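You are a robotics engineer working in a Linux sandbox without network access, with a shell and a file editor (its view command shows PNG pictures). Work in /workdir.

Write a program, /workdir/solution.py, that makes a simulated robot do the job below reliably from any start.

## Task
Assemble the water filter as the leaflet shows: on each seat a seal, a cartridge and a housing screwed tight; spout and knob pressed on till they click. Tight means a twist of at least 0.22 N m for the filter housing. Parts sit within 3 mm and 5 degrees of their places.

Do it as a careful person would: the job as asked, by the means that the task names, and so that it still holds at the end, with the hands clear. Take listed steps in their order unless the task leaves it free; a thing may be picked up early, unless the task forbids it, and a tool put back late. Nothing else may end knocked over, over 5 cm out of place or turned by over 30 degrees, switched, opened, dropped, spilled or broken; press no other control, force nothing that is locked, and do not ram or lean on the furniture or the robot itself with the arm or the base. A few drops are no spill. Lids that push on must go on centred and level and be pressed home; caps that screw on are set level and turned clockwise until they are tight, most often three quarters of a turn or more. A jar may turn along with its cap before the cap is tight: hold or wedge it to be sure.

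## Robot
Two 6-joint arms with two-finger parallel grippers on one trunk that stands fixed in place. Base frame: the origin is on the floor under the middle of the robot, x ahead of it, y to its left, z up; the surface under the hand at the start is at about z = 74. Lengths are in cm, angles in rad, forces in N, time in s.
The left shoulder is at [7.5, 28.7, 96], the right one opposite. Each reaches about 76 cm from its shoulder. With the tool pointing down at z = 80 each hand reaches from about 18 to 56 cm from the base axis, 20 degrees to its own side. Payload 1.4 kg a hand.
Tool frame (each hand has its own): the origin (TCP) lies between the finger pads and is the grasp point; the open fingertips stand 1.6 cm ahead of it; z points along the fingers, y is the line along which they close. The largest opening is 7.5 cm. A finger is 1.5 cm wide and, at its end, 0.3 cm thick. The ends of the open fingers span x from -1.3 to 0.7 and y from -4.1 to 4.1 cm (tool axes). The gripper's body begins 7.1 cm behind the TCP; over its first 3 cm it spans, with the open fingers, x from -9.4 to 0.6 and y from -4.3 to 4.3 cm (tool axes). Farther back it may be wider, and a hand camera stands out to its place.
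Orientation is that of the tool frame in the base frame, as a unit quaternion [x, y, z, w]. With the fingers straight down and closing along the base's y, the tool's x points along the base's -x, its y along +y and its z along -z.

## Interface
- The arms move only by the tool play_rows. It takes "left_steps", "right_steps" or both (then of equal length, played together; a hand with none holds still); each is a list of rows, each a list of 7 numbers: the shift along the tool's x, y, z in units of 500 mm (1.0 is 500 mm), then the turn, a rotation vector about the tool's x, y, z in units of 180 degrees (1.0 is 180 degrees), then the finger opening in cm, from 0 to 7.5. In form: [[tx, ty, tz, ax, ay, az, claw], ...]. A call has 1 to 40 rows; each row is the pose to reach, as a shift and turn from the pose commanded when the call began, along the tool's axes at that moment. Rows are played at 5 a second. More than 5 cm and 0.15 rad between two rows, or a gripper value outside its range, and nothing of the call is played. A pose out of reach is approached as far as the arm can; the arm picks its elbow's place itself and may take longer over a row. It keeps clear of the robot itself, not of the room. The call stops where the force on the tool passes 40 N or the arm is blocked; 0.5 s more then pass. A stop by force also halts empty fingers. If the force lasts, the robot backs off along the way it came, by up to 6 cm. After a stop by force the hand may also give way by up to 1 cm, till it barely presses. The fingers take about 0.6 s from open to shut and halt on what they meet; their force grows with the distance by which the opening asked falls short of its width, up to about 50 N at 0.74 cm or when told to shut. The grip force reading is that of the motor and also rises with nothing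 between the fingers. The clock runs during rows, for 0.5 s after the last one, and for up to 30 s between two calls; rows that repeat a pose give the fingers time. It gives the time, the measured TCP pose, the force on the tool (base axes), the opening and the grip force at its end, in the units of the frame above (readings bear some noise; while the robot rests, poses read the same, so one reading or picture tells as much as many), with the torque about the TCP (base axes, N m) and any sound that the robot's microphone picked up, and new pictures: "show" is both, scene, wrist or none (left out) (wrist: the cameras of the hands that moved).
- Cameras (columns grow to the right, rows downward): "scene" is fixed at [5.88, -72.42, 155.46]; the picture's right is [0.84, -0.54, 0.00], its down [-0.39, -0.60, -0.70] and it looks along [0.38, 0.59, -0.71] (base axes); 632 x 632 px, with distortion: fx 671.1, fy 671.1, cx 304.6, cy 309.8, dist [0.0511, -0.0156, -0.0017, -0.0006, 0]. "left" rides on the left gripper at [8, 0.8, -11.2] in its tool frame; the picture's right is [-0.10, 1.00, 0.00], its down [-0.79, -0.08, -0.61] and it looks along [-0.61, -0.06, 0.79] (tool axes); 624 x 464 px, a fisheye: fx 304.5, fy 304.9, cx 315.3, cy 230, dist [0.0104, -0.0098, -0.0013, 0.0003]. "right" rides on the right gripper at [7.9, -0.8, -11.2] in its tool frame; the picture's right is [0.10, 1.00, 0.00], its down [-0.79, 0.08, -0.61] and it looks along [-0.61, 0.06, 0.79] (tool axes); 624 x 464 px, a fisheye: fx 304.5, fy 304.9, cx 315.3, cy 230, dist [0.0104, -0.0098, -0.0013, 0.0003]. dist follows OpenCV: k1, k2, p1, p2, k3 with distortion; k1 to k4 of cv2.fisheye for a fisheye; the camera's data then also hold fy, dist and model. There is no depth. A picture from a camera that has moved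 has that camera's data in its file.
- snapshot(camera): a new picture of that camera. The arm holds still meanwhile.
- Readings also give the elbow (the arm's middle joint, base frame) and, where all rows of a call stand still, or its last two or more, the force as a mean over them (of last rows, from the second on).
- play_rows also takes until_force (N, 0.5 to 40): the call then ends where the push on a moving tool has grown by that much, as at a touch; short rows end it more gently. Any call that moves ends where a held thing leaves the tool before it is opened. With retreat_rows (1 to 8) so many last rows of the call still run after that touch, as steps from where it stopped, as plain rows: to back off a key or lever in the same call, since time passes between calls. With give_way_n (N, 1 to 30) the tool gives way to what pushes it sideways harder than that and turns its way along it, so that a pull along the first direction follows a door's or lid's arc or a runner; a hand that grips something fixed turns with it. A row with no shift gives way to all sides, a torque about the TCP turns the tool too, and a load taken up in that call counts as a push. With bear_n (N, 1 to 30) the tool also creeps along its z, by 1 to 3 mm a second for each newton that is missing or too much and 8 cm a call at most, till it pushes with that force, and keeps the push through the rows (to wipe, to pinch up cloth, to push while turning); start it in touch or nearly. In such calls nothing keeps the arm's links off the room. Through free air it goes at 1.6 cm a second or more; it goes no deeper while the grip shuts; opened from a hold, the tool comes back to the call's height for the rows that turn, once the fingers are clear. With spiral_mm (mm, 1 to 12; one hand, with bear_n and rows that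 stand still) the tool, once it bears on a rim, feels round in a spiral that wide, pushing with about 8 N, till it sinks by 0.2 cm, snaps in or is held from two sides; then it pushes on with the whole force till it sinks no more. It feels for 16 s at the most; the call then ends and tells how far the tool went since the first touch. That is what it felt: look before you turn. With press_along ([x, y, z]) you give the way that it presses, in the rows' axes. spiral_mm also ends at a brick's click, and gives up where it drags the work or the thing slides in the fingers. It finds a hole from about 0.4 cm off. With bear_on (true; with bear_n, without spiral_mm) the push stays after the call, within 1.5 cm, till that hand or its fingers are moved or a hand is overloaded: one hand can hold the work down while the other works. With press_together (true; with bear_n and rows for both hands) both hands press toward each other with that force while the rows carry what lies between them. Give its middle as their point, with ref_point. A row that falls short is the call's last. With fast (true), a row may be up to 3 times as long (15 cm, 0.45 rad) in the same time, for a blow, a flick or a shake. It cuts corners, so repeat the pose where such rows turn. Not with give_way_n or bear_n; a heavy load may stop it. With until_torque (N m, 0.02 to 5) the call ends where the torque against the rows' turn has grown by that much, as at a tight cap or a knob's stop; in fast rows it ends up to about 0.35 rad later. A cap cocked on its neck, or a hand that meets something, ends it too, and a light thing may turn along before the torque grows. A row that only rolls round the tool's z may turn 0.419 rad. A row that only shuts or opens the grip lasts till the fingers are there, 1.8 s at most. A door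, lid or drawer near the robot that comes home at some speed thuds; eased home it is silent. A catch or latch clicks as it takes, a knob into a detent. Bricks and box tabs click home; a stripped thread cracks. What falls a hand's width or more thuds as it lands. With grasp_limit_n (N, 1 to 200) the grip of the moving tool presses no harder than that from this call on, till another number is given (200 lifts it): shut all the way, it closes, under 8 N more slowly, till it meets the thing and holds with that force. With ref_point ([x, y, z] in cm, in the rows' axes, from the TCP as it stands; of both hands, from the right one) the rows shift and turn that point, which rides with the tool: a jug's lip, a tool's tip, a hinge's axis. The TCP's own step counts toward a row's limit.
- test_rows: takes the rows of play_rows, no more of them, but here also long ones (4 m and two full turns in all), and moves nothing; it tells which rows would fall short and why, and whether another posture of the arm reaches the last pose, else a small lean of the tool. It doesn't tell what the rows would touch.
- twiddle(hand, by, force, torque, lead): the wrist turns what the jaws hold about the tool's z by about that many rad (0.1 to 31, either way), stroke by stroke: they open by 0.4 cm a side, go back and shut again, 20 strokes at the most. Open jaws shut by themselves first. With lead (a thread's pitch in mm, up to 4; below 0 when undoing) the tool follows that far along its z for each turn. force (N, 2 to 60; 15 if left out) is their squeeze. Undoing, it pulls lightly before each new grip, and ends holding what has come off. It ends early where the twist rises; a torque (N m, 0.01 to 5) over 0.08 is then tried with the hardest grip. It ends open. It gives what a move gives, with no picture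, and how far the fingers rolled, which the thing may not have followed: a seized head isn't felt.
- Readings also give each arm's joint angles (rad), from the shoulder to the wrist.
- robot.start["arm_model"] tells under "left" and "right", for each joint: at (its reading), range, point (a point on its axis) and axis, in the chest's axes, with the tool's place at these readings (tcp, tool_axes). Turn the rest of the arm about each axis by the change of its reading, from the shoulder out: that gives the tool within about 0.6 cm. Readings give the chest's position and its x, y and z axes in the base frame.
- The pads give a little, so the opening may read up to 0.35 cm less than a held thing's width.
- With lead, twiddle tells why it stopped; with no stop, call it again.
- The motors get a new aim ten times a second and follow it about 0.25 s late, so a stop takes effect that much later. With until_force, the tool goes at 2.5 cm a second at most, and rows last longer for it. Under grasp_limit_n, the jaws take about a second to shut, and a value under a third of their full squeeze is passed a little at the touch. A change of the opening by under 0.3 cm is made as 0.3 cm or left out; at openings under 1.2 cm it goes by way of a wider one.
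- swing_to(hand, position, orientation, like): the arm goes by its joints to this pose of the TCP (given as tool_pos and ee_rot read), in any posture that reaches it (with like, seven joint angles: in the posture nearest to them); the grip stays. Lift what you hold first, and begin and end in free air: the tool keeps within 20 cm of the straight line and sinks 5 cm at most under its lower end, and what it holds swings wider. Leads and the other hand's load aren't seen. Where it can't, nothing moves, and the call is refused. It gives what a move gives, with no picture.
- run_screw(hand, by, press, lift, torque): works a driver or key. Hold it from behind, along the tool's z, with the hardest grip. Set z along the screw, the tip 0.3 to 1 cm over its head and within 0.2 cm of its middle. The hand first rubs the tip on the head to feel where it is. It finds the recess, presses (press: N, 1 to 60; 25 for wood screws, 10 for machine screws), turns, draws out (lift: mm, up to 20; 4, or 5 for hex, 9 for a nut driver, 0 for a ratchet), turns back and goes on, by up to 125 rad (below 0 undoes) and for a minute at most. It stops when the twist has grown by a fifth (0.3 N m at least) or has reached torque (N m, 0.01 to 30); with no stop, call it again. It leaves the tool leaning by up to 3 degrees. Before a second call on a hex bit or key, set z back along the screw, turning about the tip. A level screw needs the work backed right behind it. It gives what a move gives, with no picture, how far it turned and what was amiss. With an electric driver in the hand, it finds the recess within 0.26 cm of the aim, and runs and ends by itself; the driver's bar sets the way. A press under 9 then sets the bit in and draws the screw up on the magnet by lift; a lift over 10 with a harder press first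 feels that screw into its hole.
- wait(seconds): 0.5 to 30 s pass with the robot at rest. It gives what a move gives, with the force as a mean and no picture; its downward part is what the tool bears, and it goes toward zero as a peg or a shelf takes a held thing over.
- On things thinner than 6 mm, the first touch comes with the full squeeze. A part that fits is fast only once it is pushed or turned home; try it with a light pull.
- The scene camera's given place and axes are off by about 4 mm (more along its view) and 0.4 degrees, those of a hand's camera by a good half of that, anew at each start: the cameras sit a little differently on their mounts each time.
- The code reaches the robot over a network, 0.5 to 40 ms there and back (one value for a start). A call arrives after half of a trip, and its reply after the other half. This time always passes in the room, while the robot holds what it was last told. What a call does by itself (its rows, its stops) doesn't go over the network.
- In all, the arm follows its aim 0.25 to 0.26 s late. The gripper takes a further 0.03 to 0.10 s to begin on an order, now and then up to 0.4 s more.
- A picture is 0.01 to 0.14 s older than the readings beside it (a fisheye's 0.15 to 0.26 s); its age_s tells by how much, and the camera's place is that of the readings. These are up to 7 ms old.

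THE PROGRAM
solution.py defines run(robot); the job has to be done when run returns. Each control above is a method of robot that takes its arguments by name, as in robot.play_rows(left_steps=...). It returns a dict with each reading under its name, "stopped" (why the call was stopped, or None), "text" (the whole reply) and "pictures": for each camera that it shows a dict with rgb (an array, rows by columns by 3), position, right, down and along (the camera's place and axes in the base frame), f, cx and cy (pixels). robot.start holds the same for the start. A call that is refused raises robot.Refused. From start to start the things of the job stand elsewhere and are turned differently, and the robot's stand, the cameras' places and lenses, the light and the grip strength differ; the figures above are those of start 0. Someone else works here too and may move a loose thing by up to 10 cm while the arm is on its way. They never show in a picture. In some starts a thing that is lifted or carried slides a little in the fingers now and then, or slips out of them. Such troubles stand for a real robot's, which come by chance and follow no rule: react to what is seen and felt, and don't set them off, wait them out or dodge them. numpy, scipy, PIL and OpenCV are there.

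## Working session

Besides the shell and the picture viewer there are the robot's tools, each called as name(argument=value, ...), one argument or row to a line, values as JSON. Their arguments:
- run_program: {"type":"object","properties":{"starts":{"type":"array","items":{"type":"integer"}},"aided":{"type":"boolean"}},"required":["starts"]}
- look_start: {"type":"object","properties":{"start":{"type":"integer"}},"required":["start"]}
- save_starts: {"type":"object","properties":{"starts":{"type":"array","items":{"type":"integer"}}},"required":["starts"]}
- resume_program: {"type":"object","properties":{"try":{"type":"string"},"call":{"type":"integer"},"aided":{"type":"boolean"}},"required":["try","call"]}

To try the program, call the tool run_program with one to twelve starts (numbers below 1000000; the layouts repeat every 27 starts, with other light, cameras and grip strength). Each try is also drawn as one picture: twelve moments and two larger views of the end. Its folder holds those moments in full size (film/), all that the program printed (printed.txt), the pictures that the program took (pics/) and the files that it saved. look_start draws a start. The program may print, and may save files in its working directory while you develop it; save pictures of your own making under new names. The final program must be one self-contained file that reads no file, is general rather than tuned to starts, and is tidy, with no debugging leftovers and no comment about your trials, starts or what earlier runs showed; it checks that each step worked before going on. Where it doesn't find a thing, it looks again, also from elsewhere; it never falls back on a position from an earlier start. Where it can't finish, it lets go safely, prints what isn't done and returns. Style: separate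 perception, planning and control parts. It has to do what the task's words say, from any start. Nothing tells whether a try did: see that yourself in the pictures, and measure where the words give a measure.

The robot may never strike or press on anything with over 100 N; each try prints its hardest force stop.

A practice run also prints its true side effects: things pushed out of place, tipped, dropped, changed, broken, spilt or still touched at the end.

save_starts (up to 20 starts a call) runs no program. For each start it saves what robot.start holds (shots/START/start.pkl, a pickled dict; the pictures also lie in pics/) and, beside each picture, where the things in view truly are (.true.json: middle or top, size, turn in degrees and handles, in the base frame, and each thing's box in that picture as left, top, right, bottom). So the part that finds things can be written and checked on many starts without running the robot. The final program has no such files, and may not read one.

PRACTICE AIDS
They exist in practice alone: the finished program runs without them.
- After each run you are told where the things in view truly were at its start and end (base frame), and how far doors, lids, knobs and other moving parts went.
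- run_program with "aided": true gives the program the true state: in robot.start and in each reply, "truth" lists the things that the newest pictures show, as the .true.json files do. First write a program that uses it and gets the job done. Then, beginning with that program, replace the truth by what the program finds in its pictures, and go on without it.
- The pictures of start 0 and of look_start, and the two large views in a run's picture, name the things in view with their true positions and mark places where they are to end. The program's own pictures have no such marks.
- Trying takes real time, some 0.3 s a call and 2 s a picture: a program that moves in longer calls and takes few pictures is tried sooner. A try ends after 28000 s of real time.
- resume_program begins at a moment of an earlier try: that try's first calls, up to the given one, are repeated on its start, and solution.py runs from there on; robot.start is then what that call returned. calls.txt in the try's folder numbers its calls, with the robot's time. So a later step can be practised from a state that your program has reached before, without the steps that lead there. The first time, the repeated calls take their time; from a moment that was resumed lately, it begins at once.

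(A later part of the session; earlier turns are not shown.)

```bash
cd /workdir && ls runs/046_start146 runs/046_start146/pics | tail -40; tail -70 runs/046_start146/calls.txt | cut -c1-200; cat src/d3_follow.py
```

```text
480_right.json
480_right.png
482_right.json
482_right.png
483_right.json
483_right.png
485_right.json
485_right.png
487_right.json
487_right.png
488_right.json
488_right.png
489_right.json
489_right.png
491_right.json
491_right.png
493_right.json
493_right.png
494_right.json
494_right.png
495_right.json
495_right.png
498_right.json
498_right.png
500_right.json
500_right.png
501_right.json
501_right.png
502_right.json
502_right.png
504_right.json
504_right.png
506_right.json
506_right.png
507_right.json
507_right.png
508_right.json
508_right.png
510_right.json
510_right.png
382 1167.0 s play_rows
383 1168.2 s play_rows
384 1172.7 s play_rows
385 1173.8 s play_rows
386 1175.5 s play_rows
387 1180.1 s play_rows
388 1182.2 s play_rows
389 1189.4 s play_rows
390 1196.2 s play_rows
391 1199.3 s play_rows
392 1203.3 s play_rows
393 1206.2 s play_rows
394 1207.3 s play_rows
395 1211.9 s play_rows
396 1213.0 s play_rows
397 1214.7 s play_rows
398 1218.3 s play_rows
399 1220.4 s play_rows
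400 1226.8 s play_rows
401 1233.3 s play_rows
402 1236.4 s play_rows
403 1241.6 s play_rows
404 1244.5 s play_rows
405 1245.6 s play_rows
406 1248.3 s play_rows
407 1249.5 s play_rows
408 1251.0 s play_rows
409 1254.3 s play_rows
410 1256.4 s play_rows
411 1262.8 s play_rows
412 1269.4 s play_rows
413 1272.4 s play_rows
414 1277.9 s play_rows
415 1282.0 s play_rows
416 1284.1 s play_rows
417 1290.5 s play_rows
418 1297.1 s play_rows
419 1300.2 s play_rows
420 1305.8 s play_rows
421 1309.9 s play_rows
422 1312.0 s play_rows
423 1318.4 s play_rows
424 1324.9 s play_rows
425 1328.2 s play_rows
426 1333.7 s play_rows
427 1337.8 s play_rows
428 1339.9 s play_rows
429 1347.1 s play_rows
430 1354.5 s play_rows
431 1357.5 s play_rows
432 1363.1 s play_rows
433 1367.2 s play_rows
434 1369.3 s play_rows
435 1376.5 s play_rows
436 1384.0 s play_rows
437 1387.3 s play_rows
438 1392.9 s play_rows
439 1396.6 s play_rows
440 1398.7 s play_rows
441 1405.1 s play_rows
442 1411.7 s play_rows
443 1414.8 s play_rows
444 1420.3 s play_rows
445 1424.5 s play_rows
446 1426.6 s play_rows
447 1433.0 s play_rows
448 1439.6 s play_rows
449 1442.9 s play_rows
450 1448.5 s play_rows
451 1452.6 s play_rows


def follow(world, view, thing):
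    """The pose of a loose thing as a view shows it, or None if it isn't about where it was."""
    for search in (0, 1.5):
        fit = fit_resting(view, thing.kind, thing.pose, world.blockers(thing), search)
        if fit.support > thing.kind.sure + 0.15 * (search == 0) and fit.in_view > 0.25:
            return fit.pose
    return None


def sift(world, views, spout, guess, frame, spread):
    """The pose of the lying spout that fits some views best, and how well it does (up to about 1).

    Its thin, shiny tube shows many false edges, so a cloud of poses is narrowed down step by step.
    """
    def placed(x):
        return frame @ pose(rot(x[..., :3] * spread[:3]), x[..., 3:] * spread[3:]) @ inv(frame) @ guess

    random, mean, scatter = np.random.default_rng(0), np.zeros(6), np.eye(6)
    for reach in (0.9, 0.7, 0.55, 0.45, 0.4, 0.35, 0.35):
        x, T = random.multivariate_normal(mean, scatter, 500), placed(mean)
        scores = np.mean([view.rank(lying_spout_outline(T[2, :3], apply(inv(T), view.eye)), placed(x),
                                    reach * view.f / norm(frame[:3, 3] - view.eye)) for view in views], 0)
        best = x[np.argsort(scores - 0.004 * dot(x, x))[-40:]]
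        mean, scatter = best.mean(0), 1.3 * np.cov(best.T)
    shares = [share_in_view(view, Thing(SPOUT, placed(mean)), world.blockers(spout)) for view in views]
    return placed(mean), scores.max() / max(np.mean(shares), 0.5)


def triangulate(world, views):
    """Settles the pose of the spout, which may lie askew and on either side. One view tells little of depth."""
    for spout in world.all(LOOSE, LOST, kind=SPOUT):
        fits = [sift(world, views, spout, T, T @ pose(p=8 * Z), (0.07, 0.07, 0.3, 0.8, 0.6, 1.0))
                for T in (spout.pose, spout.pose @ pose(rz(np.pi)))]
        T, score = max(fits, key=lambda fit: fit[1])
        spout.pose, spout.state = (T, LOOSE) if score > 0.68 else (spout.pose, LOST)


def follow_spout(world, view, spout):
    """The pose of the triangulated spout as one view shows it, or None."""
    T, score = sift(world, [view], spout, spout.pose, pose(p=spout.centre), (0.001, 0.001, 0.02, 0.5, 0.5, 0.01))
    return T if score > 0.6 else None


def sight_base(world, view, known=None):
    """The filter base as a view shows it, or None. A sighting from nearly the same place may be given."""
    blockers, near = world.blockers(world.base), None
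    if known is not None:
        near = fit_pose(view, base_outline, known, [0.004] * 3 + [0.2] * 3, (7, 4, 3, 2), pose(p=known[:3, 3]),
                        blockers + Thing(BASE, known).solids[1:])
        if near.support > 0.7:
            return near.pose
    fit = fit_base(view, world.base.pose, blockers, 0.012, 0.7, 16)
    if fit.support < 0.7:
        fit = find_base(view, world.base.pose[:3, 3], 13)
    if near and near.support > 0.5 and (fit is None or fit.in_view < 0.3):      # a grazing view shows little
        return near.pose
    if fit is None:
        return None
    distance, angle = gap(levelled(fit.pose), world.base.pose)
    if fit.in_view > 0.3 and (distance > 1.2 or angle > 2.5 * DEG):
        world.place_base(levelled(fit.pose))
    return fit.pose


def review(world, view):
    """Checks all that a view should show and seeks what is lacking; tells whether anything has changed."""
    before = world.base.pose
    if share_in_view(view, world.base, world.blockers(world.base)) > 0.45:
        sight_base(world, view)
    changed = world.base.pose is not before
    for thing in world.all(LOOSE):
        if norm(thing.centre - view.eye) < 42 and share_in_view(view, thing, world.blockers(thing)) > 0.6:
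            seen = follow(world, view, thing)
            if seen is None:
                thing.state, changed = LOST, True
            elif norm(apply(seen, thing.kind.centre) - thing.centre) > 1.2:
                thing.pose, changed = seen, True
    if any(world.lacks(kind) for kind in INVENTORY):
        chart = chart_of(world, [view])
        chart.allowed &= norm(chart.points - view.eye) < 55       # farther off, one view is easily misled
        changed |= complete(world, chart)
    return changed


def fit_held(world, view, thing, grip):
    """The pose of a held part in the tool's frame. Between the pads it may have slid and swung."""
    kind, pads = thing.kind, view.tool @ pose(p=1.0 * Z)
    guess = thing.pose = view.tool @ grip
    if kind is SEAL:
        spread, searches = (0.15, 0.12, 0.15, 0.3, 0.25, 0.3), (((0.2, 0.2, 0, 0.7, 0, 0.7), 0.17),)
    elif kind in (KNOB, SPOUT):      # too little of these shows to tell more than a slide along their length
        along = grip[:3, 2] if kind is KNOB else np.cross(Y, grip[:3, 1])
        pads = pads @ pose(ry(np.arctan2(along[0], along[2])))
        spread, searches = (0.001, 0.001, 0.001, 0.003, 0.06, 0.2), ()
    else:
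        spread = (0.001, 0.001, 0.001, 0.3, 0.06, 0.3)
        searches = ((0, 0, 0, 0.7, 0, 0.7), 0.12), ((0, 0.2, 0, 0.7, 0, 0.7), 0.3)
    blockers = world.blockers(thing)
    fit = fit_pose(view, kind.outline, guess, spread, (9, 6, 4, 3, 2), pads, blockers)
    for spans, margin in searches:
        if fit.support < kind.sure + 0.3:
            starts = variations(guess, pads, spans, (0.2, 0.2, 1, 0.7, 1, 0.7))
            slid = best_fit(view, kind.outline, starts, np.maximum(spread, 0.3 * np.array(spans)), pads, blockers)
            fit = slid if slid.support > fit.support + margin else fit
    return inv(view.tool) @ fit.pose if fit.support > kind.sure - 0.1 else grip


def fit_seated(world, view, site, base):
    """The pose, in the filter base's frame, of the part on a site; None if the view shows none there."""
    thing, frame = site.thing, site.pose(base, site.rest)
    guess = base @ inv(world.base.pose) @ thing.pose
    blockers = [solid.moved(base @ inv(world.base.pose)) for solid in world.blockers(thing)]
    outline = site.kind.outline
    if site.kind is SEAL:
        hanging = [pose(ry(tilt * DEG), [offset, 0, lift + 2.85 * np.sin(tilt * DEG)])
                   for tilt in (0, 6, 12, 18, 24) for offset in (0, 0.4, 0.8, 1.2, 1.6) for lift in (0, 0.35, 0.7, 1.1)]
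        poses, spread = (frame @ pose(ROUND)[:, None] @ np.array(hanging)).reshape(-1, 4, 4), [0.1] * 3 + [0.3] * 3
        starts = poses[np.argsort(view.rank(outline(apply(inv(guess), view.eye)), poses, 3))[-12:]]
    else:
        starts = variations(guess, frame, (0, 0, 0, 0, 0, 1.2), (1, 1, 1, 1, 1, 0.4))
        spread = (0.004, 0.004, 0.002, 0.05, 0.05, 0.3)
    fit = fit_pose(view, outline, guess, spread, (6, 4, 3, 2), frame, blockers)
    other = best_fit(view, outline, starts, spread, frame, blockers)
    if other.support > fit.support + (0.05 if site.kind is SEAL else 0.15):
        fit = other
    return inv(base) @ fit.pose if fit.support > 0.42 else None


def tube_scores(view, poses):
    """For many poses of the spout: how far the colour changes at its tube's edges, and not just outside them."""
    soft, (spine, way), scores = cv2.GaussianBlur(view.rgb, (0, 0), 0.7), SPOUT_SPINE, []
    for batch in np.array_split(inv(view.camera) @ poses, 1 + len(poses) // 2000):
        points = apply(batch, spine)
        side = unit(np.cross(way @ np.swapaxes(batch[:, :3, :3], 1, 2), points))
        pixel = norm(points)[..., None] / view.f
        pixels = view.pixels(np.array([[points + s * side * (0.4 + k * pixel) for s in (1, -1)]
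                                       for k in (-1.3, 1.3, 3.9)]))
        steps = np.minimum(norm(np.diff(view.sample(soft, pixels).astype(np.float32), axis=0)) / 28, 1)
        scores.append(((steps[0] - 0.8 * steps[1]) * (view.sample(view.free, pixels).min(0) > 250)).mean((0, 2)))
    return np.concatenate(scores)


def hook_heading(sightings, site, expected):
    """How the spout is turned on its stub, by views and the base's pose in each; None if they show no spout."""
    turns = np.radians(np.arange(-180, 180, 1.2))
    plays = variations(pose(), pose(), (0.015, 0.015, 0, 0, 0, 0.15), (0.005, 0.005, 1, 1, 1, 0.15))
    poses = (plays @ pose(rz(expected + turns))[:, None]).reshape(-1, 4, 4)
    scores = np.array([tube_scores(view, site.pose(base, site.rest) @ poses).reshape(len(turns), -1)
                       for view, base in sightings], float)
    odds = np.exp(scores / 0.02).sum(2).prod(0) * (np.exp(-0.5 * (turns / (4 * DEG)) ** 2) + 0.01)
    best = odds.argmax()
    odds *= abs(wrap(turns - turns[best])) < 4 * DEG
    turn = turns[best] + odds @ wrap(turns - turns[best]) / odds.sum()
    return expected + turn if scores[:, best].max(1).mean() > 0.28 else None
```

View /workdir/runs/046_start146/film.png

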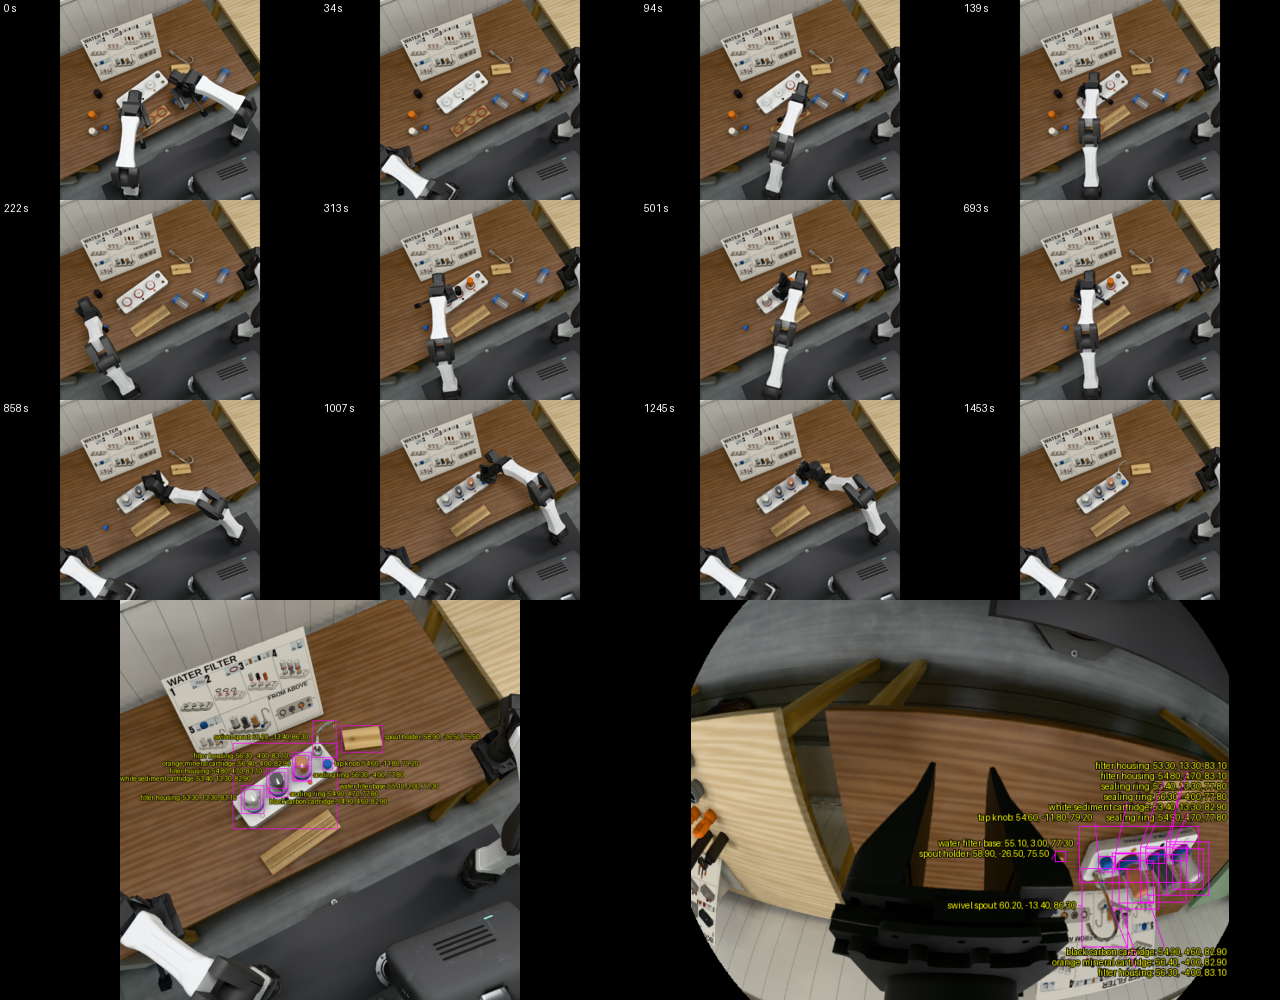

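```bash
cd /workdir && python3 -c "
import cv2,numpy as np
d='runs/046_start146/pics/'
im=[cv2.imread(d+'%d_right.png'%n) for n in (506,507,508,510)]
cv2.imwrite('v/a.png',np.vstack([np.hstack(im[:2]),np.hstack(im[2:])]))"; cat runs/046_start146/pics/510_right.json; echo; ls runs/046_start146; ls runs/046_start146/pics | grep png | tail -50 | tr '\n' ' '; cat dev/wrap.py | head -120
```

```text
{"position": [43.49, -14.31, 81.97], "right": [-0.2025, 0.977, -0.0664], "down": [-0.2105, 0.0229, 0.9773], "along": [0.9564, 0.2119, 0.201], "f": 304.5, "cx": 315.3, "cy": 230.0, "fy": 304.9, "dist": [0.0104, -0.0098, -0.0013, 0.0003], "model": "fisheye", "age_s": 0.183}
calls.txt
film
film.png
pics
printed.txt
solution.py
406_right.png 407_right.png 412_right.png 413_right.png 414_right.png 415_right.png 418_right.png 419_right.png 420_right.png 421_right.png 433_right.png 434_right.png 435_right.png 437_right.png 444_right.png 446_right.png 447_right.png 449_right.png 456_right.png 457_right.png 458_right.png 460_right.png 468_right.png 469_right.png 470_right.png 472_right.png 474_right.png 475_right.png 476_right.png 478_right.png 480_right.png 482_right.png 483_right.png 485_right.png 487_right.png 488_right.png 489_right.png 491_right.png 493_right.png 494_right.png 495_right.png 498_right.png 500_right.png 501_right.png 502_right.png 504_right.png 506_right.png 507_right.png 508_right.png 510_right.png 

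# ---- development recorder and tracer (not part of the final program)
import pickle as _pk, time as _tm, os as _os, traceback as _tb
RESUME = None; PARTS = 99
class Enough(Exception): pass
np.set_printoptions(precision=2, suppress=True, linewidth=250)
_S = dict(n=0, depth=0, fits=[], truth=[], last=None, out=None, rig=None, sites=None, done=None, k=0)
def say(*a): print('%3d %s' % (_S['n'], ' ' * _S['depth']) + ' '.join(' '.join(str(x).split()).replace('[ ', '[').replace(' ]', ']') for x in a), file=_S['out'], flush=True)
class Recorder:
    def __init__(s, robot, start=None):
        s.robot = robot; s.Refused = robot.Refused; s.start = start or robot.start; s.live = 'offline' not in vars(type(robot))
        if s.live: s.f = open('calls.pkl', 'wb')
        s.save('start', {}, robot.start)
    def save(s, name, kw, r):
        if 'time' in r: _S['last'] = r
        if r.get('truth'): _S['truth'] = r['truth']
        if not s.live: return
        q = dict(r); q['pictures'] = {c: {k: v for k, v in p.items() if k != 'rgb'} for c, p in (r.get('pictures') or {}).items()}
        for c, p in (r.get('pictures') or {}).items(): cv2.imwrite('c%03d_%s.png' % (_S['n'], c), p['rgb'][:, :, ::-1], [cv2.IMWRITE_PNG_COMPRESSION, 1])
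        _pk.dump((name, kw, q), s.f); s.f.flush()
    def call(s, name, kw):
        r = getattr(s.robot, name)(**kw); _S['n'] += 1; s.save(name, kw, r)
        if r.get('stopped') or r.get('heard') or 'out of reach' in r['text']: say('!!', (r.get('stopped') or '')[:90], r.get('heard') or '', 'OUT OF REACH' * ('out of reach' in r['text']))
        return r
    def play_rows(s, **kw): return s.call('play_rows', kw)
    def snapshot(s, **kw): return s.call('snapshot', kw)
_TN = {'seal': 'sealing', 'housing': 'housing', 'spout': 'swivel', 'knob': 'knob', 'seal rest': 'rest', 'spout holder': 'holder', 'filter base': 'filter base'}
def _true(th):
    n = _TN.get(th.kind.name, th.kind.name.split()[0]); l = [t for t in _S['truth'] if n in t['name']]
    return min(l, key=lambda t: norm(np.array(t['centre']) - th.centre)) if l else None
def _tt(th, local=False):
    t = _true(th)
    if not t: return ''
    b = [x for x in _S['truth'] if 'filter base' in x['name']]
    if local and b:
        B = pose(rz(b[0]['yaw'] * DEG), b[0]['centre'][:2] + [74.5]) @ pose(p=X)
        return '| T %s tilt %d yaw %d' % (apply(inv(B), t['centre']) - th.kind.centre[2] * Z, t['tilt'], wrap((t['yaw'] - b[0]['yaw']) * DEG) / DEG)
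    return '| T %s tilt %d yaw %d' % (np.array(t['centre']), t['tilt'], t['yaw'])
def _lean(T): return 'lean%d' % np.degrees(np.arccos(np.clip(-T[2, 2], -1, 1)))
def _sup(): return ' '.join('%.2f/%.2f' % f for f in _S['fits'][-3:])
def _hook(owner, name, before=None, after=None):
    f = owner[name] if isinstance(owner, dict) else getattr(owner, name)
    def g(*a, **k):
        if before: say(name, *before(*a, **k)); _S['depth'] += 1
        _S['fits'] = []; t = _tm.process_time()
        try: r = f(*a, **k)
        finally: _S['depth'] -= bool(before)
        t = _tm.process_time() - t
        if after:
            o = after(r, *a, **k)
            if o: say(name, *o, 'cpu%.0f' % t if t > 2 and not before else '')
        return r
    if isinstance(owner, dict): owner[name] = g
    else: setattr(owner, name, g)
_G = globals(); _fit_pose = fit_pose
def fit_pose(*a, **k):
    r = _fit_pose(*a, **k); _S['fits'].append((r.support, r.in_view)); return r
def _leg(l): return ('none',) if not l else (l.side, '%.1f' % l.price, l.thing.centre, _lean(l.take) if l.take is not None else '', 'o%.1f' % l.opening, *(('->', 'site' if l.stop.site else l.leave[:3, 3], _lean(l.leave)) if l.stop else ()))
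def _rel(world, base):
    a = _S['rig'].busy
    if not a.load or base is None: return ''
    H = inv(base) @ a.load.pose; return 'held at %s tilt %s %s' % (H[:3, 3], np.degrees(H[:2, 2]).round(), _tt(a.load, True))
_hook(_G, 'plan_leg', None, lambda r, *a, **k: _leg(r))
_hook(_G, 'plan_rescue', None, lambda r, w, m, t: (t.kind.name,) + _leg(r))
_hook(_G, 'bring_forward', lambda r: ())
_hook(_G, 'plan_rest', None, lambda r, *a, **k: _leg(r))
_hook(_G, 'plan_stroke', None, lambda r, m, t, a, s: (m.side, 'want %d' % np.degrees(a)) + (('none',) if not r else ('%.1f' % r.price, _lean(r.tools[0]), '%d deg' % np.degrees(r.angle), r.opening)))
for _n in ('follow', 'follow_spout'): _hook(_G, _n, None, lambda r, w, v, t: (t.kind.name, 'NONE' if r is None else apply(r, t.kind.centre) - t.centre, _sup(), _tt(t) if r is None else '') if r is None or _S.get('picking') else None)
_sift = sift
def sift(*a):
    r = _sift(*a); _S['fits'].append((r[1], 0)); return r
_hook(_G, 'sight_base', None, lambda r, w, v, k=None: ('NONE' if r is None else '%s %.1f' % ((r - (w.base.pose if k is None else k))[:3, 3], np.degrees(gap(r, w.base.pose if k is None else k)[1])), _sup(), _rel(w, r)))
_hook(_G, 'fit_held', None, lambda r, w, v, t, g: ('KEPT' if r is g else '%s %.1f' % (apply(r, t.kind.centre) - apply(g, t.kind.centre), np.degrees(angle_between(r[:3, 2], g[:3, 2]))), _sup(), 'w%.2f' % _S['last'][v.side + '_opening']))
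_hook(_G, 'fit_seated', None, lambda r, w, v, s, b: ('NONE' if r is None else '%s tilt %s yaw %d' % (r[:3, 3] - s.spot * [1, 1, 0], np.degrees(r[:2, 2]).round(), np.degrees(heading(r[:3, 0]))), _sup(), _tt(s.thing, True)))
_hook(_G, 'triangulate', None, lambda r, w, v: [x for t in w.all(LOOSE, LOST, kind=SPOUT) for x in (t.state, t.centre, 'tilt %.1f roll %.1f' % (np.degrees(np.arccos(np.clip(t.pose[2, 2], -1, 1))), np.degrees(np.arcsin(t.pose[2, 0]))), _sup(), _tt(t))])
_tube = tube_scores
def tube_scores(*a):
    r = _tube(*a); _S['fits'].append((r.max(), 0)); return r
_hook(_G, 'hook_heading', None, lambda r, v, s, e: ('NONE' if r is None else '%.1f' % np.degrees(r), 'expected %.1f' % np.degrees(e), _sup(), _tt(s.thing, True)))
_hook(_G, 'review', None, lambda r, w, v: ('CHANGED', [t.kind.name for t in w.all(LOST)]) if r else None)
_hook(World, 'add', None, lambda r, w, t: (t.kind.name, t.centre, _tt(t)))
_hook(_G, 'turn_once', None, lambda r, a, p: ('twist %.2f' % a.twist, 'rest', len(r), 'grip %.0f' % a.reading[a.side + '_grip_force'], 'lag', (a.tool - a.command)[:3, 3]))
_hook(Arm, 'shut', None, lambda r, a, w, s: ('w%.2f' % a.reading[a.side + '_opening'], 'of', w))
_hook(Arm, 'press', None, lambda r, a, f, p: ('%.0f N' % norm(f), 'clicks', a.clicks))
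_hook(Rig, 'search', lambda r, k: (k.name,))
def _percept(name):
    f = _G[name]
    def g(world, view, *a):
        if isinstance(view, list):
            for v in view:
                for t in world.all(LOOSE, LOST, kind=SPOUT): _G['follow'](world, v, t)
            return f(world, view, *a)
        if not hasattr(view, 'free'): return f(world, view, *a)
        if _S.get('pf') is None: _S['pf'] = open(_S.get('pfname', 'percepts.pkl'), 'wb')
        T = world.things; enc = lambda x: ('T', T.index(x)) if isinstance(x, Thing) else ('S', x.name, T.index(x.thing)) if isinstance(x, Site) else x
        d = dict(name=name, n=getattr(view, 'n', _S['n']), view={k: v for k, v in vars(view).items() if k not in ('rgb', 'free')}, free=cv2.imencode('.png', view.free)[1], truth=_S['truth'],
                 things=[(t.kind.name, t.pose.copy(), t.state) for t in T], args=[enc(x) for x in a], opening=_S['last'].get(str(view.side) + '_opening'))
        d['result'] = r = f(world, view, *a); _pk.dump(d, _S['pf']); _S['pf'].flush(); return r
    _G[name] = g
for _n in ('follow', 'follow_spout', 'sight_base', 'fit_held', 'fit_seated', 'triangulate'): _percept(_n)
_ev = Eyes.view
def _evn(s, *a):
    v = _ev(s, *a); v.n = _S['n']; return v
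Eyes.view = _evn
_pick = pick_up
def pick_up(*a):
    _S['picking'] = 1
    try: return _pick(*a)
    finally: _S['picking'] = 0
for _n in ('pick_up', 'set_down', 'put_on', 'begin_stroke'): _hook(_G, _n, lambda *a, **k: ('t%.0f' % _S['last']['time'],))
_hook(_G, 'plan_touch', None, lambda r, m, s, l, st, so: ('push' if st is PUSH_IN else 'draw', '%.1f' % r[0], l, _lean(r[1][0])))
_hook(Arm, 'slide', None, lambda r, a, *t, **k: (len(t), 'lag', (a.tool - a.command)[:3, 3], 'F', np.array(a.reading[a.side + '_contact_force'])))
_hook(_G, 'let_go', lambda a: ('lag', (a.tool - a.command)[:3, 3]))
_init = Mishap.__init__
def _mishap(s, text): _init(s, text); say('MISHAP', text[:150])
Mishap.__init__ = _mishap
_KINDS = {k.name: k for k in (*INVENTORY, BASE)}
def _state():
    rig, T = _S['rig'], _S['rig'].world.things; ix = lambda t: None if t is None else T.index(t)
```

View /workdir/v/a.png

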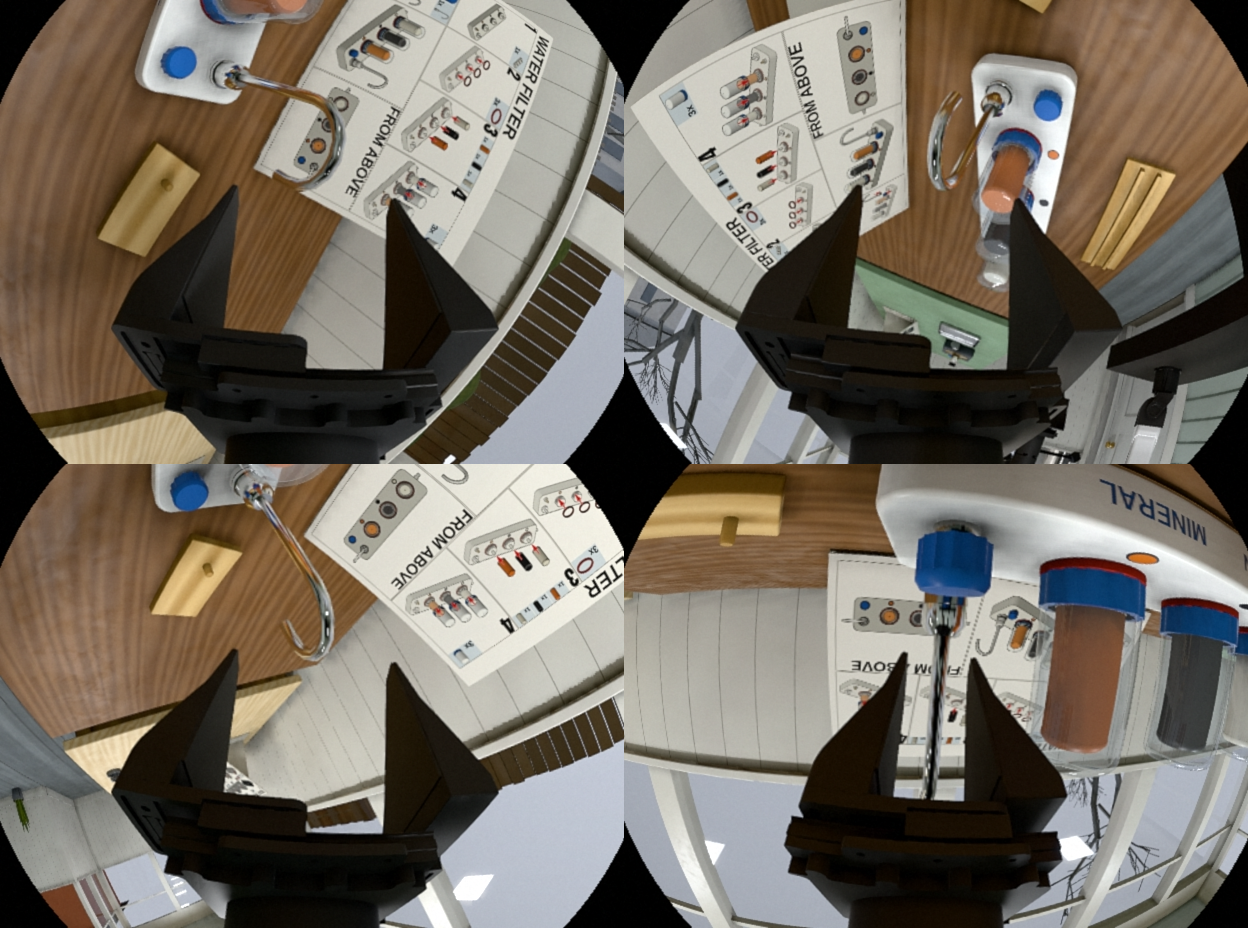

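```bash
cd /workdir && cat src/d1_vision.py; grep -n "def base_outline" -B32 -A22 src/c1_parts.py; sed -n 285,332p src/c2_kinds.py
```

```text
# ======================================================================================
# Perception: pictures, edges and the fitting of poses
# ======================================================================================

def box_corners(*spans):
    return np.array(list(itertools.product(*spans)), float)


def gripper_hulls(hand, opening):
    """Convex pieces, in the tool's frame, that cover the gripper as its camera sees it."""
    tip, kink = box_corners((-0.7, 0.65), (0, 0.35), (1.65,)), box_corners((-2.8, 0.7), (0, 0.9), (-1.1,))
    waist, root = box_corners((-5.4, 0.8), (0, 2.3), (-4.3,)), box_corners((-9, 1.2), (0, 2.45), (-5.6, -7.2))
    finger = [np.vstack([tip, kink]), np.vstack([kink, waist]), np.vstack([waist, root])]
    hulls = [(piece + opening / 2 * Y) * [1, side, 1] for piece in finger for side in (1, -1)]
    rack = box_corners((0, 0.9), (hand * (opening / 2 - 3.6), hand * (opening / 2 + 2)), (-6.2, -7.3))
    return hulls + [rack, box_corners((-9, 0.6), (-4.6, 4.6), (-7, -10)), box_corners((-8, -1), (-3.2, 3.2), (-9, -16))]


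class View:
    """A picture, the pose of the camera that took it and the part of it that the robot leaves free."""

    def __init__(self, picture, camera, gain=1.0, gripper=(), arms=()):
        self.rgb, self.camera, self.gain = picture["rgb"], camera, np.float32(gain)
        self.f, self.lens = picture["f"], np.array(picture["dist"], float)
        self.matrix = np.array([[picture["f"], 0, picture["cx"]], [0, picture["fy"], picture["cy"]], [0, 0, 1]])
        self.side = self.joints = self.tool = None      # of the arm that carries the camera
        self.fisheye = picture["model"] == "fisheye"
        self.free = np.zeros(self.rgb.shape[:2], np.uint8)
        cv2.circle(self.free, (int(picture["cx"]), int(picture["cy"])), int(1.04 * self.f), 255, -1)
        self.cover([between_corners(hull) for hull in gripper] + [solid.surface(0) for solid in arms])
        self.free = cv2.erode(self.free, np.ones((5, 5), np.uint8), borderValue=0)

    @property
    def eye(self):
        return self.camera[:3, 3]

    def pixels(self, points):
        """Where points that are given in the camera's frame show."""
        x, y, z, k = points[..., 0], points[..., 1], points[..., 2], self.lens
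        if self.fisheye:
            r = np.hypot(x, y) + 1e-9
            t = np.minimum(np.arctan2(r, z), 1.5)
            s = t * t
            scale = t * (1 + s * (k[0] + s * (k[1] + s * (k[2] + s * k[3])))) / r
            x, y = x * scale, y * scale
        else:
            x, y = x / z, y / z
            s = x * x + y * y
            scale = 1 + s * (k[0] + s * (k[1] + s * k[4]))
            x, y = (x * scale + 2 * k[2] * x * y + k[3] * (s + 2 * x * x),
                    y * scale + k[2] * (s + 2 * y * y) + 2 * k[3] * x * y)
        return np.stack([x, y], -1) * np.diag(self.matrix)[:2] + self.matrix[:2, 2]

    def project(self, points):
        return self.pixels((points - self.eye) @ self.camera[:3, :3])

    def silhouette(self, hulls):
        """The pixels that convex pieces cover."""
        mask = np.zeros(self.rgb.shape[:2], np.uint8)
        for hull in hulls:
            points = (hull - self.eye) @ self.camera[:3, :3]
            points = points[points[:, 2] > (0.1 if self.fisheye else 0.6) * norm(points)]
            if len(points) > 2:
                cv2.fillConvexPoly(mask, cv2.convexHull(np.round(self.pixels(points)).astype(np.int32)), 1)
        return mask > 0

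    def cover(self, hulls):
        self.free[self.silhouette(hulls)] = 0

    def colours(self):
        """The colour classes that each free pixel belongs to."""
        rgb = cv2.GaussianBlur(self.rgb, (0, 0), 0.8) * self.gain + 4
        warm, yellow, green = np.log(rgb[..., 0] / rgb[..., 1]), np.log(rgb[..., 1] / rgb[..., 2]), rgb[..., 1]
        black = green < 34
        wood = ~black & (abs(warm - 0.33) < 0.19) & (abs(yellow - 0.55) < 0.42) & (warm + yellow > 0.38)
        blue = ~black & (warm + yellow < -0.55)
        grey = ~blue & (warm + yellow < 0.38)
        red = ~black & (warm > 0.56) & (yellow < warm + 0.25)
        classes = {SEEN: True, WOOD: wood, FOREIGN: ~wood, TIMBER: wood & (green > 135) & (warm < 0.33), RED: red,
                   ORANGE: ~black & ~red & (warm > 0.48) & (yellow > 1.0), BLUE: blue, BLACK: black,
                   PALE: grey & (green > 85), GREY: grey}
        return sum(flag * np.uint16(mask) for flag, mask in classes.items()) * (self.free > 0)

    def sample(self, image, pixels):
        grid = pixels.reshape(-1, pixels.shape[-2], 2).astype(np.float32)
        values = cv2.remap(image, grid, None, cv2.INTER_LINEAR)
        return values.reshape(pixels.shape[:-1] + image.shape[2:])

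    def shows(self, points):
        ahead = (points - self.eye) @ self.camera[:3, 2] > 0
        return ahead & (self.sample(self.free, self.project(points)) > 250)

    def rank(self, outline, poses, reach):
        """How well a model's outline parts inside from outside at each of many poses (-1 to 1)."""
        soft = cv2.GaussianBlur(self.rgb, (0, 0), reach / 2.5)
        table = outline.table
        scores = []
        for batch in np.array_split(inv(self.camera) @ poses, 1 + len(poses) * len(table) // 50000):
            points, turn = apply(batch, outline.points), np.swapaxes(batch[:, :3, :3], 1, 2)
            normal = np.cross(outline.tangents @ turn, points)
            normal = unit(normal) * (np.sign(dot(normal, outline.outward @ turn)) * norm(points))[..., None]
            pixels = self.pixels(np.array([points + s * reach / self.f * normal for s in (-1, 1)]))
            inside, outside = self.sample(soft, pixels).astype(np.float32)
            step = np.clip(dot(inside - outside, table[:, :3] * self.gain) / (6 * table[:, 4]), -1, 1)
            step = np.where(table[:, 3] > 0, step, abs(step))
            scores.append((step * (self.sample(self.free, pixels).min(0) > 250)).mean(1))
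        return np.concatenate(scores)

    def find_edges(self, outline, width):
        """Seeks each point's edge up to `width` pixels across the outline.

        Gives which points are in view, which were found, and the normals of the planes through
        the eye in which they were found.
        """
        rays = outline.points - self.eye
        pixel = norm(rays)[:, None] / self.f
        normal = unit(np.cross(outline.tangents, rays))
        normal *= np.sign(dot(normal, outline.outward))[:, None]
        steps = np.arange(-width - 2, width + 2.01, 0.5)
        lines = outline.points[:, None] + (normal * pixel)[:, None] * steps[:, None]
        pixels = self.project(np.array([lines + k * (outline.tangents * pixel)[:, None] for k in (-1, 0, 1)]))
        table = outline.table
        signal = dot(self.sample(self.rgb, pixels).mean(0), table[:, None, :3] * self.gain)
        slope = -2 * gaussian_filter1d(signal, 1.5, axis=1, order=1, mode="nearest")
        free = self.sample(self.free, pixels[1]) > 250
        slope = np.where(table[:, 3:4] > 0, slope, abs(slope))
        rows = np.arange(len(rays))
        i = 4 + np.argmax((slope * free * np.exp(-0.35 * (steps / width) ** 2))[:, 4:-4], 1)
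        for _ in range(2):
            i = np.clip(i + (slope[rows, i + 1] > slope[rows, i]) - (slope[rows, i - 1] > slope[rows, i]),
                        2, len(steps) - 3)
        a, b, c = slope[rows, i - 1], slope[rows, i], slope[rows, i + 1]
        offset = steps[i] + 0.5 * np.clip(0.5 * (a - c) / np.minimum(a - 2 * b + c, -1e-6), -1, 1)
        planes = unit(np.cross(outline.tangents, rays + normal * pixel * offset[:, None]))
        return free[:, len(steps) // 2], free[rows, i] & (b > table[:, 4]) & (b >= a) & (b >= c), planes


def between_corners(corners):
    """Corners of a convex piece and points between them, since a fisheye bends straight lines."""
    a, b = np.triu_indices(len(corners), 1)
    return np.vstack([corners] + [corners[a] * t + corners[b] * (1 - t) for t in (0.25, 0.5, 0.75)])


@dataclass
class Fit:
    pose: np.ndarray
    support: float           # share of the outline in view that lies on an edge
    in_view: float           # share of the outline that is in view
    information: np.ndarray


def fit_pose(view, outline_of, guess, spread, widths, frame, blockers=(), start=None):
    """Draws a model's outline onto the edges in a view.

    The pose may turn about and shift along the axes of `frame` by some `spread` from the guess. Points
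    of the outline that lie behind one of the `blockers` are left out. The search sets out from `start`.
    """
    prior = np.diag(1 / np.asarray(spread, float) ** 2)
    local, eye = inv(frame) @ guess, apply(inv(frame), view.eye)
    T = guess if start is None else start
    step = inv(frame) @ T @ inv(local)
    x = np.r_[rotvec(step[:3, :3]), step[:3, 3]]
    for width in widths:
        model = outline_of(apply(inv(T), view.eye))
        outline = model.moved(T)
        visible, found, planes = view.find_edges(outline, width)
        visible &= ~hidden(outline.points, view.eye, blockers)
        found &= visible
        points, planes = model.points[found], planes[found] @ frame[:3, :3]
        scales = (view.f / norm(outline.points - view.eye) / outline.table[:, 5])[found]
        for _ in range(4):
            P = apply(pose(rot(x[:3]), x[3:]) @ local, points)
            miss = dot(planes, P - eye) * scales
            J = np.c_[np.cross(P - x[3:], planes), planes] * scales[:, None]
            weighted = J.T / (1 + (miss / max(width / 3, 0.7)) ** 2) ** 2 / max(width / 3, 1) ** 2
            information = weighted @ J + prior
            x = x - np.linalg.solve(information, weighted @ miss + prior @ x)
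        T = frame @ pose(rot(x[:3]), x[3:]) @ local
    return Fit(T, (abs(miss) < 1).sum() / max(visible.sum(), 8), visible.mean(), information)


def best_fit(view, outline_of, starts, spread, frame, blockers):
    """The best of the fits that set out from several poses."""
    fit = partial(fit_pose, view, outline_of, spread=spread, frame=frame, blockers=blockers)
    rough = sorted((fit(T, widths=(9, 5)) for T in starts), key=lambda fit: fit.support)
    return max((fit(each.pose, widths=(4, 3, 2)) for each in rough[-3:]), key=lambda fit: fit.support)


def hidden(points, eye, solids):
    """Which points lie behind a solid."""
    if not len(solids):
        return np.zeros(len(points), bool)
    along = np.linspace(0.12, 1, 22)[:, None] ** 2 * 0.8
    return clearance(points[:, None] + along * (eye - points)[:, None], 0, solids, 0).min(1) < -0.08


def variations(guess, frame, spans, steps):
    """Poses on a grid of turns about, and shifts along, the axes of a frame."""
    axes = [np.linspace(-span, span, 2 * round(span / step) + 1) if span else [0] for span, step in zip(spans, steps)]
    x = np.stack(np.meshgrid(*axes), -1).reshape(-1, 6)
    return frame @ pose(rot(x[:, :3]), x[:, 3:]) @ inv(frame) @ guess


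def best_of(view, outline_of, guess, poses, reach):
    scores = view.rank(outline_of(apply(inv(guess), view.eye)), poses, reach)
    return poses[np.argmax(scores)], scores.max()
97-    return edge(sort, centre * [1, 1, 0] + radius * out + heights * Z, Z, out)
98-
99-
100-def deck_border():
101-    """Points round the base's body, and the way out at each."""
102-    points, outs = [], []
103-    for quarter in range(4):
104-        a, b, count = (16.5, 5.5, 18) if quarter % 2 == 0 else (5.5, 16.5, 58)
105-        along = ((np.arange(count) + 0.5) / count * 2 - 1)[:, None] * (b - 1.87)
106-        corner = rz((np.arange(6) + 0.5) * np.pi / 12) @ X
107-        R = rz(quarter * np.pi / 2).T
108-        points += [(a * X + along * Y) @ R, (1.87 * corner + [a - 1.87, b - 1.87, 0]) @ R]
109-        outs += [np.tile(X, (count, 1)) @ R, corner @ R]
110-    return np.vstack(points), np.vstack(outs)
111-
112-
113-DECK_BORDER = deck_border()
114-
115-
116-def base_body_outline(eye):
117-    border, out = DECK_BORDER
118-    near = dot(eye - border, out) > 0
119-    return joined([swept("deck", eye, border, out, 0, 0, DECK, 0.3)[~near],
120-                   edge("foot", border, np.cross(Z, out), out - Z)[near]]
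121-                  + [circle("dot", np.array([x, -4.2, DECK]), 0.7, 14) for x in SEATS])
122-
123-
124-def deck_outline(eye):
125-    border, out = DECK_BORDER
126-    return edge("deck", border - 0.1 * out + (DECK - 0.1) * Z, np.cross(Z, out), out)
127-
128-
129:def base_outline(eye):
130-    pieces = [base_body_outline(eye), flanks("brass", eye, KNOB_STEM, 0.37, 4.0, 4.6, 4)]
131-    for x in SEATS:
132-        pieces += [circle("shade", x * X + DECK * Z, NECK_RADIUS, 30).facing(eye),
133-                   flanks("any", eye, x * X, PEG_RADIUS, NECK_TOP + 0.3, PEG_TOP - 0.4, 4)]
134-    return joined(pieces)
135-
136-
137-def seal_outline(eye):
138-    return joined([rims("red", eye, SEAL_OUTER, 0, SEAL_HEIGHT, 0.07, 48),
139-                   rims("red", eye, SEAL_OUTER, 0, SEAL_HEIGHT, 0.07, 40, SEAL_OUTER - SEAL_INNER)])
140-
141-
142-def cartridge_outline(colour, eye):
143-    glare = 0.035 if colour == "white" else 0.015
144-    return joined([rims(colour, eye, 1.9 + glare, 0.3 * (colour == "orange"), 7.5, 0.3, 40),
145-                   flanks(colour, eye, 0 * X, 1.84 + glare, 0.8, 6.4, 14)])
146-
147-
148-def knob_outline(eye):
149-    return joined([rims("blue", eye, 1.37, 0, 1.9, 0.12, 40), flanks("blue", eye, 0 * X, 1.37, 0.3, 1.6, 6)])
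150-
151-

    def solids(self, *without):
        """The obstacles. A lost thing counts as one until it has been found elsewhere."""
        things = [thing for thing in self.all(LOOSE, LOST, FITTED) if thing not in without]
        return self.walls + [solid for thing in things for solid in thing.solids]

    def coming(self, kind):
        """The solids that may stand on the seats by the time that a part of a kind is needed."""
        shapes = [] if kind is SEAL else kind.solids if kind in CARTRIDGES else HOUSING.solids
        return [solid.moved(self.base.pose @ pose(p=[x, 0, NECK_TOP])) for x in SEATS for solid in shapes]

    def blockers(self, thing):
        """The solids that may hide a part of a thing."""
        return [solid.grown(0.25 * (thing is self.base)) for other in self.all(LOOSE, FITTED)
                if other is not thing and norm(other.centre - thing.centre) < 32
                and (other.kind is not SEAL or thing is self.base) for solid in other.solids]

    def place_base(self, base):
        if self.base is None:
            self.base = Thing(BASE, base, FITTED)
            self.things.append(self.base)
        move = base @ inv(self.base.pose)
        for thing in self.all(FITTED):
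            thing.pose = move @ thing.pose


def clearance(points, radii, solids, limit=3.0):
    """How far each ball stays from the nearest solid, up to a limit."""
    flat = points.reshape(-1, 3)
    radii = np.broadcast_to(radii, points.shape[:-1]).ravel()
    least = np.full(len(flat), float(limit))
    low, high = (flat.T - radii - limit).copy(), (flat.T + radii + limit).copy()
    lowest, highest = low.min(1, initial=np.inf), high.max(1, initial=-np.inf)
    for solid in solids:
        extent, middle = abs(solid.frame[:3, :3]) @ solid.half, solid.frame[:3, 3]
        if (lowest < middle + extent).all() and (highest > middle - extent).all():
            near = np.flatnonzero(((low < (middle + extent)[:, None]) & (high > (middle - extent)[:, None])).all(0))
            least[near] = np.minimum(least[near], solid.distance(flat[near]) - radii[near])
    return least.reshape(points.shape[:-1])


def arm_solids(model, q):
    """A generous hull of a whole arm."""
    frames = model.frames(q)
    joints = [frames[0][:3, 3] - 7 * Z, frames[1][:3, 3], frames[2][:3, 3], apply(frames[2], [6, 0, 6]),
              frames[3][:3, 3], apply(frames[-1], [-4.4, 0, -14])]
    hand = [box((-10, 1.5), (-6.5, 6.5), (-17, -5)), box((-5, 1), (-5.5, 5.5), (-5, 2)),
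            box((0, 11), (-2, 2), (-14, -9))]
```

```bash
cd /workdir && sed -n 120,175p dev/wrap.py; cat dev/pc.py; grep -n "def plan_stroke" -A45 src/*.py | cut -d- -f3- | cut -c1-130
```

```text
    rig, T = _S['rig'], _S['rig'].world.things; ix = lambda t: None if t is None else T.index(t)
    return dict(call=_S['n'], things=[(t.kind.name, t.pose, t.state) for t in T], walls=[vars(w) for w in rig.world.walls], table=rig.world.table, on_table=rig.world.on_table, gains=rig.eyes.gains,
                sites=[ix(s.thing) for s in _S['sites']], done=[s in _S['done'] for s in _S['sites']],
                arms={k: dict({n: getattr(a, n) for n in ('aim', 'opening', 'grip', 'held_width', 'open_width', 'clicks')}, load=ix(a.load), parameters=a.model.parameters, mount=a.model.mount,
                              reading={x: y for x, y in a.reading.items() if x != 'pictures'}) for k, a in rig.arms.items()})
def _restore(rig, sites, done, d):
    w = rig.world; w.things = [Thing(_KINDS[n], p, s) for n, p, s in d['things']]; w.base = w.things[0]; w.walls = [Solid(**x) for x in d['walls']]; w.table = d['table']; w.on_table = d.get('on_table', True); rig.eyes.gains = d['gains']
    for s, i, x in zip(sites, d['sites'], d['done']):
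        s.thing = None if i is None else w.things[i]
        if x: done.add(s)
    for k, a in rig.arms.items():
        x = dict(d['arms'][k]); a.model.set_parameters(x.pop('parameters')); a.model.mount = x.pop('mount'); i = x.pop('load'); a.load = None if i is None else w.things[i]; vars(a).update(x)
    _S['n'] = d['call']
def _keep():
    if not getattr(_S['rig'].robot, 'live', 0): return
    _pk.dump(_state(), open('s%03d.pkl' % _S['n'], 'wb'))
_fit = fit
def fit(rig, site):
    if site in _S['done']: return True
    _S['k'] += 1
    if _S['k'] > PARTS: raise Enough
    _keep(); say('=====', site.name, 't%.0f' % _S['last']['time'], 'cpu%.0f' % _tm.process_time()); return _fit(rig, site)
def _finisher(f):
    def g(rig, arm, site): _keep(); say('--', f.__name__, 't%.0f' % _S['last']['time']); return f(rig, arm, site)
    return g
FINISHES = {k: _finisher(f) for k, f in FINISHES.items()}
_assemble = assemble
def assemble(rig, sites, done):
    _S.update(sites=sites, done=done)
    if RESUME: _restore(rig, sites, done, _pk.load(open('/workdir/runs/%s/s%03d.pkl' % RESUME, 'rb')))
    say('base', rig.world.base.pose[:3, 3], '%.1f' % np.degrees(heading(rig.world.base.pose[:3, 0])), [len(m.sightings) for m in rig.models.values()], 'lacks', [k.name for k in INVENTORY if rig.world.lacks(k)])
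    return _assemble(rig, sites, done)
_survey = Rig.survey
def _surv(rig):
    _S['rig'] = rig
    if not RESUME: _survey(rig)
Rig.survey = _surv
_run = run
def run(robot):
    _S['out'] = _S['out'] or open('out.txt', 'w'); start = None
    if RESUME:
        d = '/workdir/runs/' + RESUME[0]
        while not _os.path.exists(d + '/c000_scene.png') or _os.path.exists(d + '/from.txt'): d = '/workdir/runs/' + open(d + '/from.txt').read()
        start = _pk.load(open(d + '/calls.pkl', 'rb'))[2]; open('from.txt', 'w').write(RESUME[0]); _S['n'] = RESUME[1]
        for c, p in start['pictures'].items(): p['rgb'] = np.ascontiguousarray(cv2.imread(d + '/c000_%s.png' % c)[:, :, ::-1])
    try: _run(Recorder(robot, start))
    except Enough: pass
    except Exception: say(_tb.format_exc()); raise
    say('end t%.0f cpu%.0f' % (_S['last']['time'], _tm.process_time()))
# loader for recorded perception calls: for d in percepts(runs,name): d.world,d.view,d.args,d.result,d.truth,d.base (base pose seen in that view)
exec(open('/workdir/dev/an3.py').read())
from types import SimpleNamespace as NS
KINDS={k.name:k for k in (*INVENTORY,BASE)}
def percepts(runs,name,kind=None,only=None):
    for run in sorted(glob.glob('/workdir/runs/'+runs)):
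        if not os.path.exists(run+'/percepts.pkl'): continue
        f=open(run+'/percepts.pkl','rb');L=[]
        while 1:
            try: L.append(pickle.load(f))
            except Exception: break
        bases={d['n']:d['result'] for d in L if d['name']=='sight_base'};seen=set()
        for d in L:
            if d['name']!=name or only and d['n'] not in only: continue
            w=World();w.things=[Thing(KINDS[n],p,s) for n,p,s in d['things']];w.base=w.things[0];args=[];th=None
            for a in d['args']:
                if isinstance(a,tuple) and a[0]=='T': th=a=w.things[a[1]]
                elif isinstance(a,tuple) and a[0]=='S': th=w.things[a[2]];a=Site(*[r for r in SITES if r[0]==a[1]][0],th)
                args.append(a)
            if kind and kind not in th.kind.name or (d['n'],id(th) if name=='follow' else 0) in seen: continue
            seen.add((d['n'],0))
            v=View.__new__(View);vars(v).update(d['view']);v.free=cv2.imdecode(d['free'],0)
            v.rgb=np.ascontiguousarray(cv2.imread(run+'/c%03d_%s.png'%(d['n'],v.side or 'scene'))[:,:,::-1])
            if name=='fit_held': th.pose=v.tool@d['result']
            b=[x for x in d['truth'] if 'filter base' in x['name']]
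            B=pose(rz(b[0]['yaw']*DEG),b[0]['centre'][:2]+[74.5])@pose(p=X) if b else None
            yield NS(run=os.path.basename(run),n=d['n'],world=w,view=v,args=args,thing=th,result=d['result'],truth=d['truth'],base=bases.get(d['n']),B=B,t=th and truth_of(d['truth'],th),opening=d['opening'])
src/f_paths.py:158:def plan_stroke(model, thing, angle, solids):
    """A stroke that turns a part about its axis by as much of an angle as the arm can, or None."""
    grasps, way = thing.kind.turning, np.copysign(STROKE_STEP, angle)
    tools = thing.pose @ pose(rz(np.arange(72) * way))[:, None] @ grasps.poses
    prices = work_prices(model, tools, grasps.opening, grasps.price, solids, lambda T: T[:, None])
    ends = prices + work_prices(model, tools, grasps.opening, np.where(np.isfinite(prices), 0, np.inf), solids,
                                lambda T: np.stack([backed(T, STANDOFF / 2), backed(T)], 1))
    starts = ends.copy()
    if thing.kind is SPOUT:
        starts[np.cos(np.arange(72) * way) < -0.1] = np.inf
    if thing.kind is not HOUSING:
        ends += 2 * press_price(model, tools, thing.pose[:3, 3])
    wanted = min(int(np.ceil(abs(angle) / STROKE_STEP)), 44)
    best, worst = None, prices
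    for steps in range(wanted + 1):
        worst = np.maximum(worst, np.roll(prices, -steps, 0))
        total = worst + (starts + np.roll(ends, -steps, 0)) / 4 + 4 * np.log((wanted + 0.2) / (steps + 0.2))
        i, g = np.unravel_index(total.argmin(), total.shape)
        if total[i, g] < (best.price if best else np.inf) and (steps or not wanted):
            size = min(abs(angle), steps * STROKE_STEP)
            turns = i * way + np.linspace(0, np.sign(angle) * size, int(np.ceil(size / 0.125)) + 1)
            best = Stroke(total[i, g], model.side, size, thing.pose @ pose(rz(turns)) @ grasps.poses[g],
                          grasps.width[g], grasps.opening[g])
    return best


def swivel(world, thing):
    """The turn that points a part along the filter base, by way of the side that is away from the robot."""
    return 0.0 if thing.kind.round else heading(world.base.pose[:3, 0]) - heading(thing.pose[:3, 0])


def plan_touch(model, seat, side, stations, solids):
    """The price and the poses that lead the shut fingertips through stations on one side of a seat."""
    turns = rz(heading(side)) @ ROUND[:, None] @ ry(-np.radians([0, 10, 20, 30, 38, 45, 52])) @ DOWN
    turns = turns.reshape(-1, 3, 3)
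    tips = seat + (abs(side @ turns) @ [0.65, 0.4, 0])[:, None] * side + 0.65 * abs(turns[:, 2, :1]) * Z
    tools, shifts = backed(pose(turns, tips), 1.6), np.array(stations) @ [side, Z]
    prices = 2 * (1 - abs(side @ turns)[:, 1]) - turns[:, 2, 0]
    prices = work_prices(model, tools, 0, prices, solids, lambda T: shifted(T[:, None], shifts[[-2, 0, 1, -1]]), 0.1)
    return prices.min(), shifted(tools[prices.argmin()], shifts)
```

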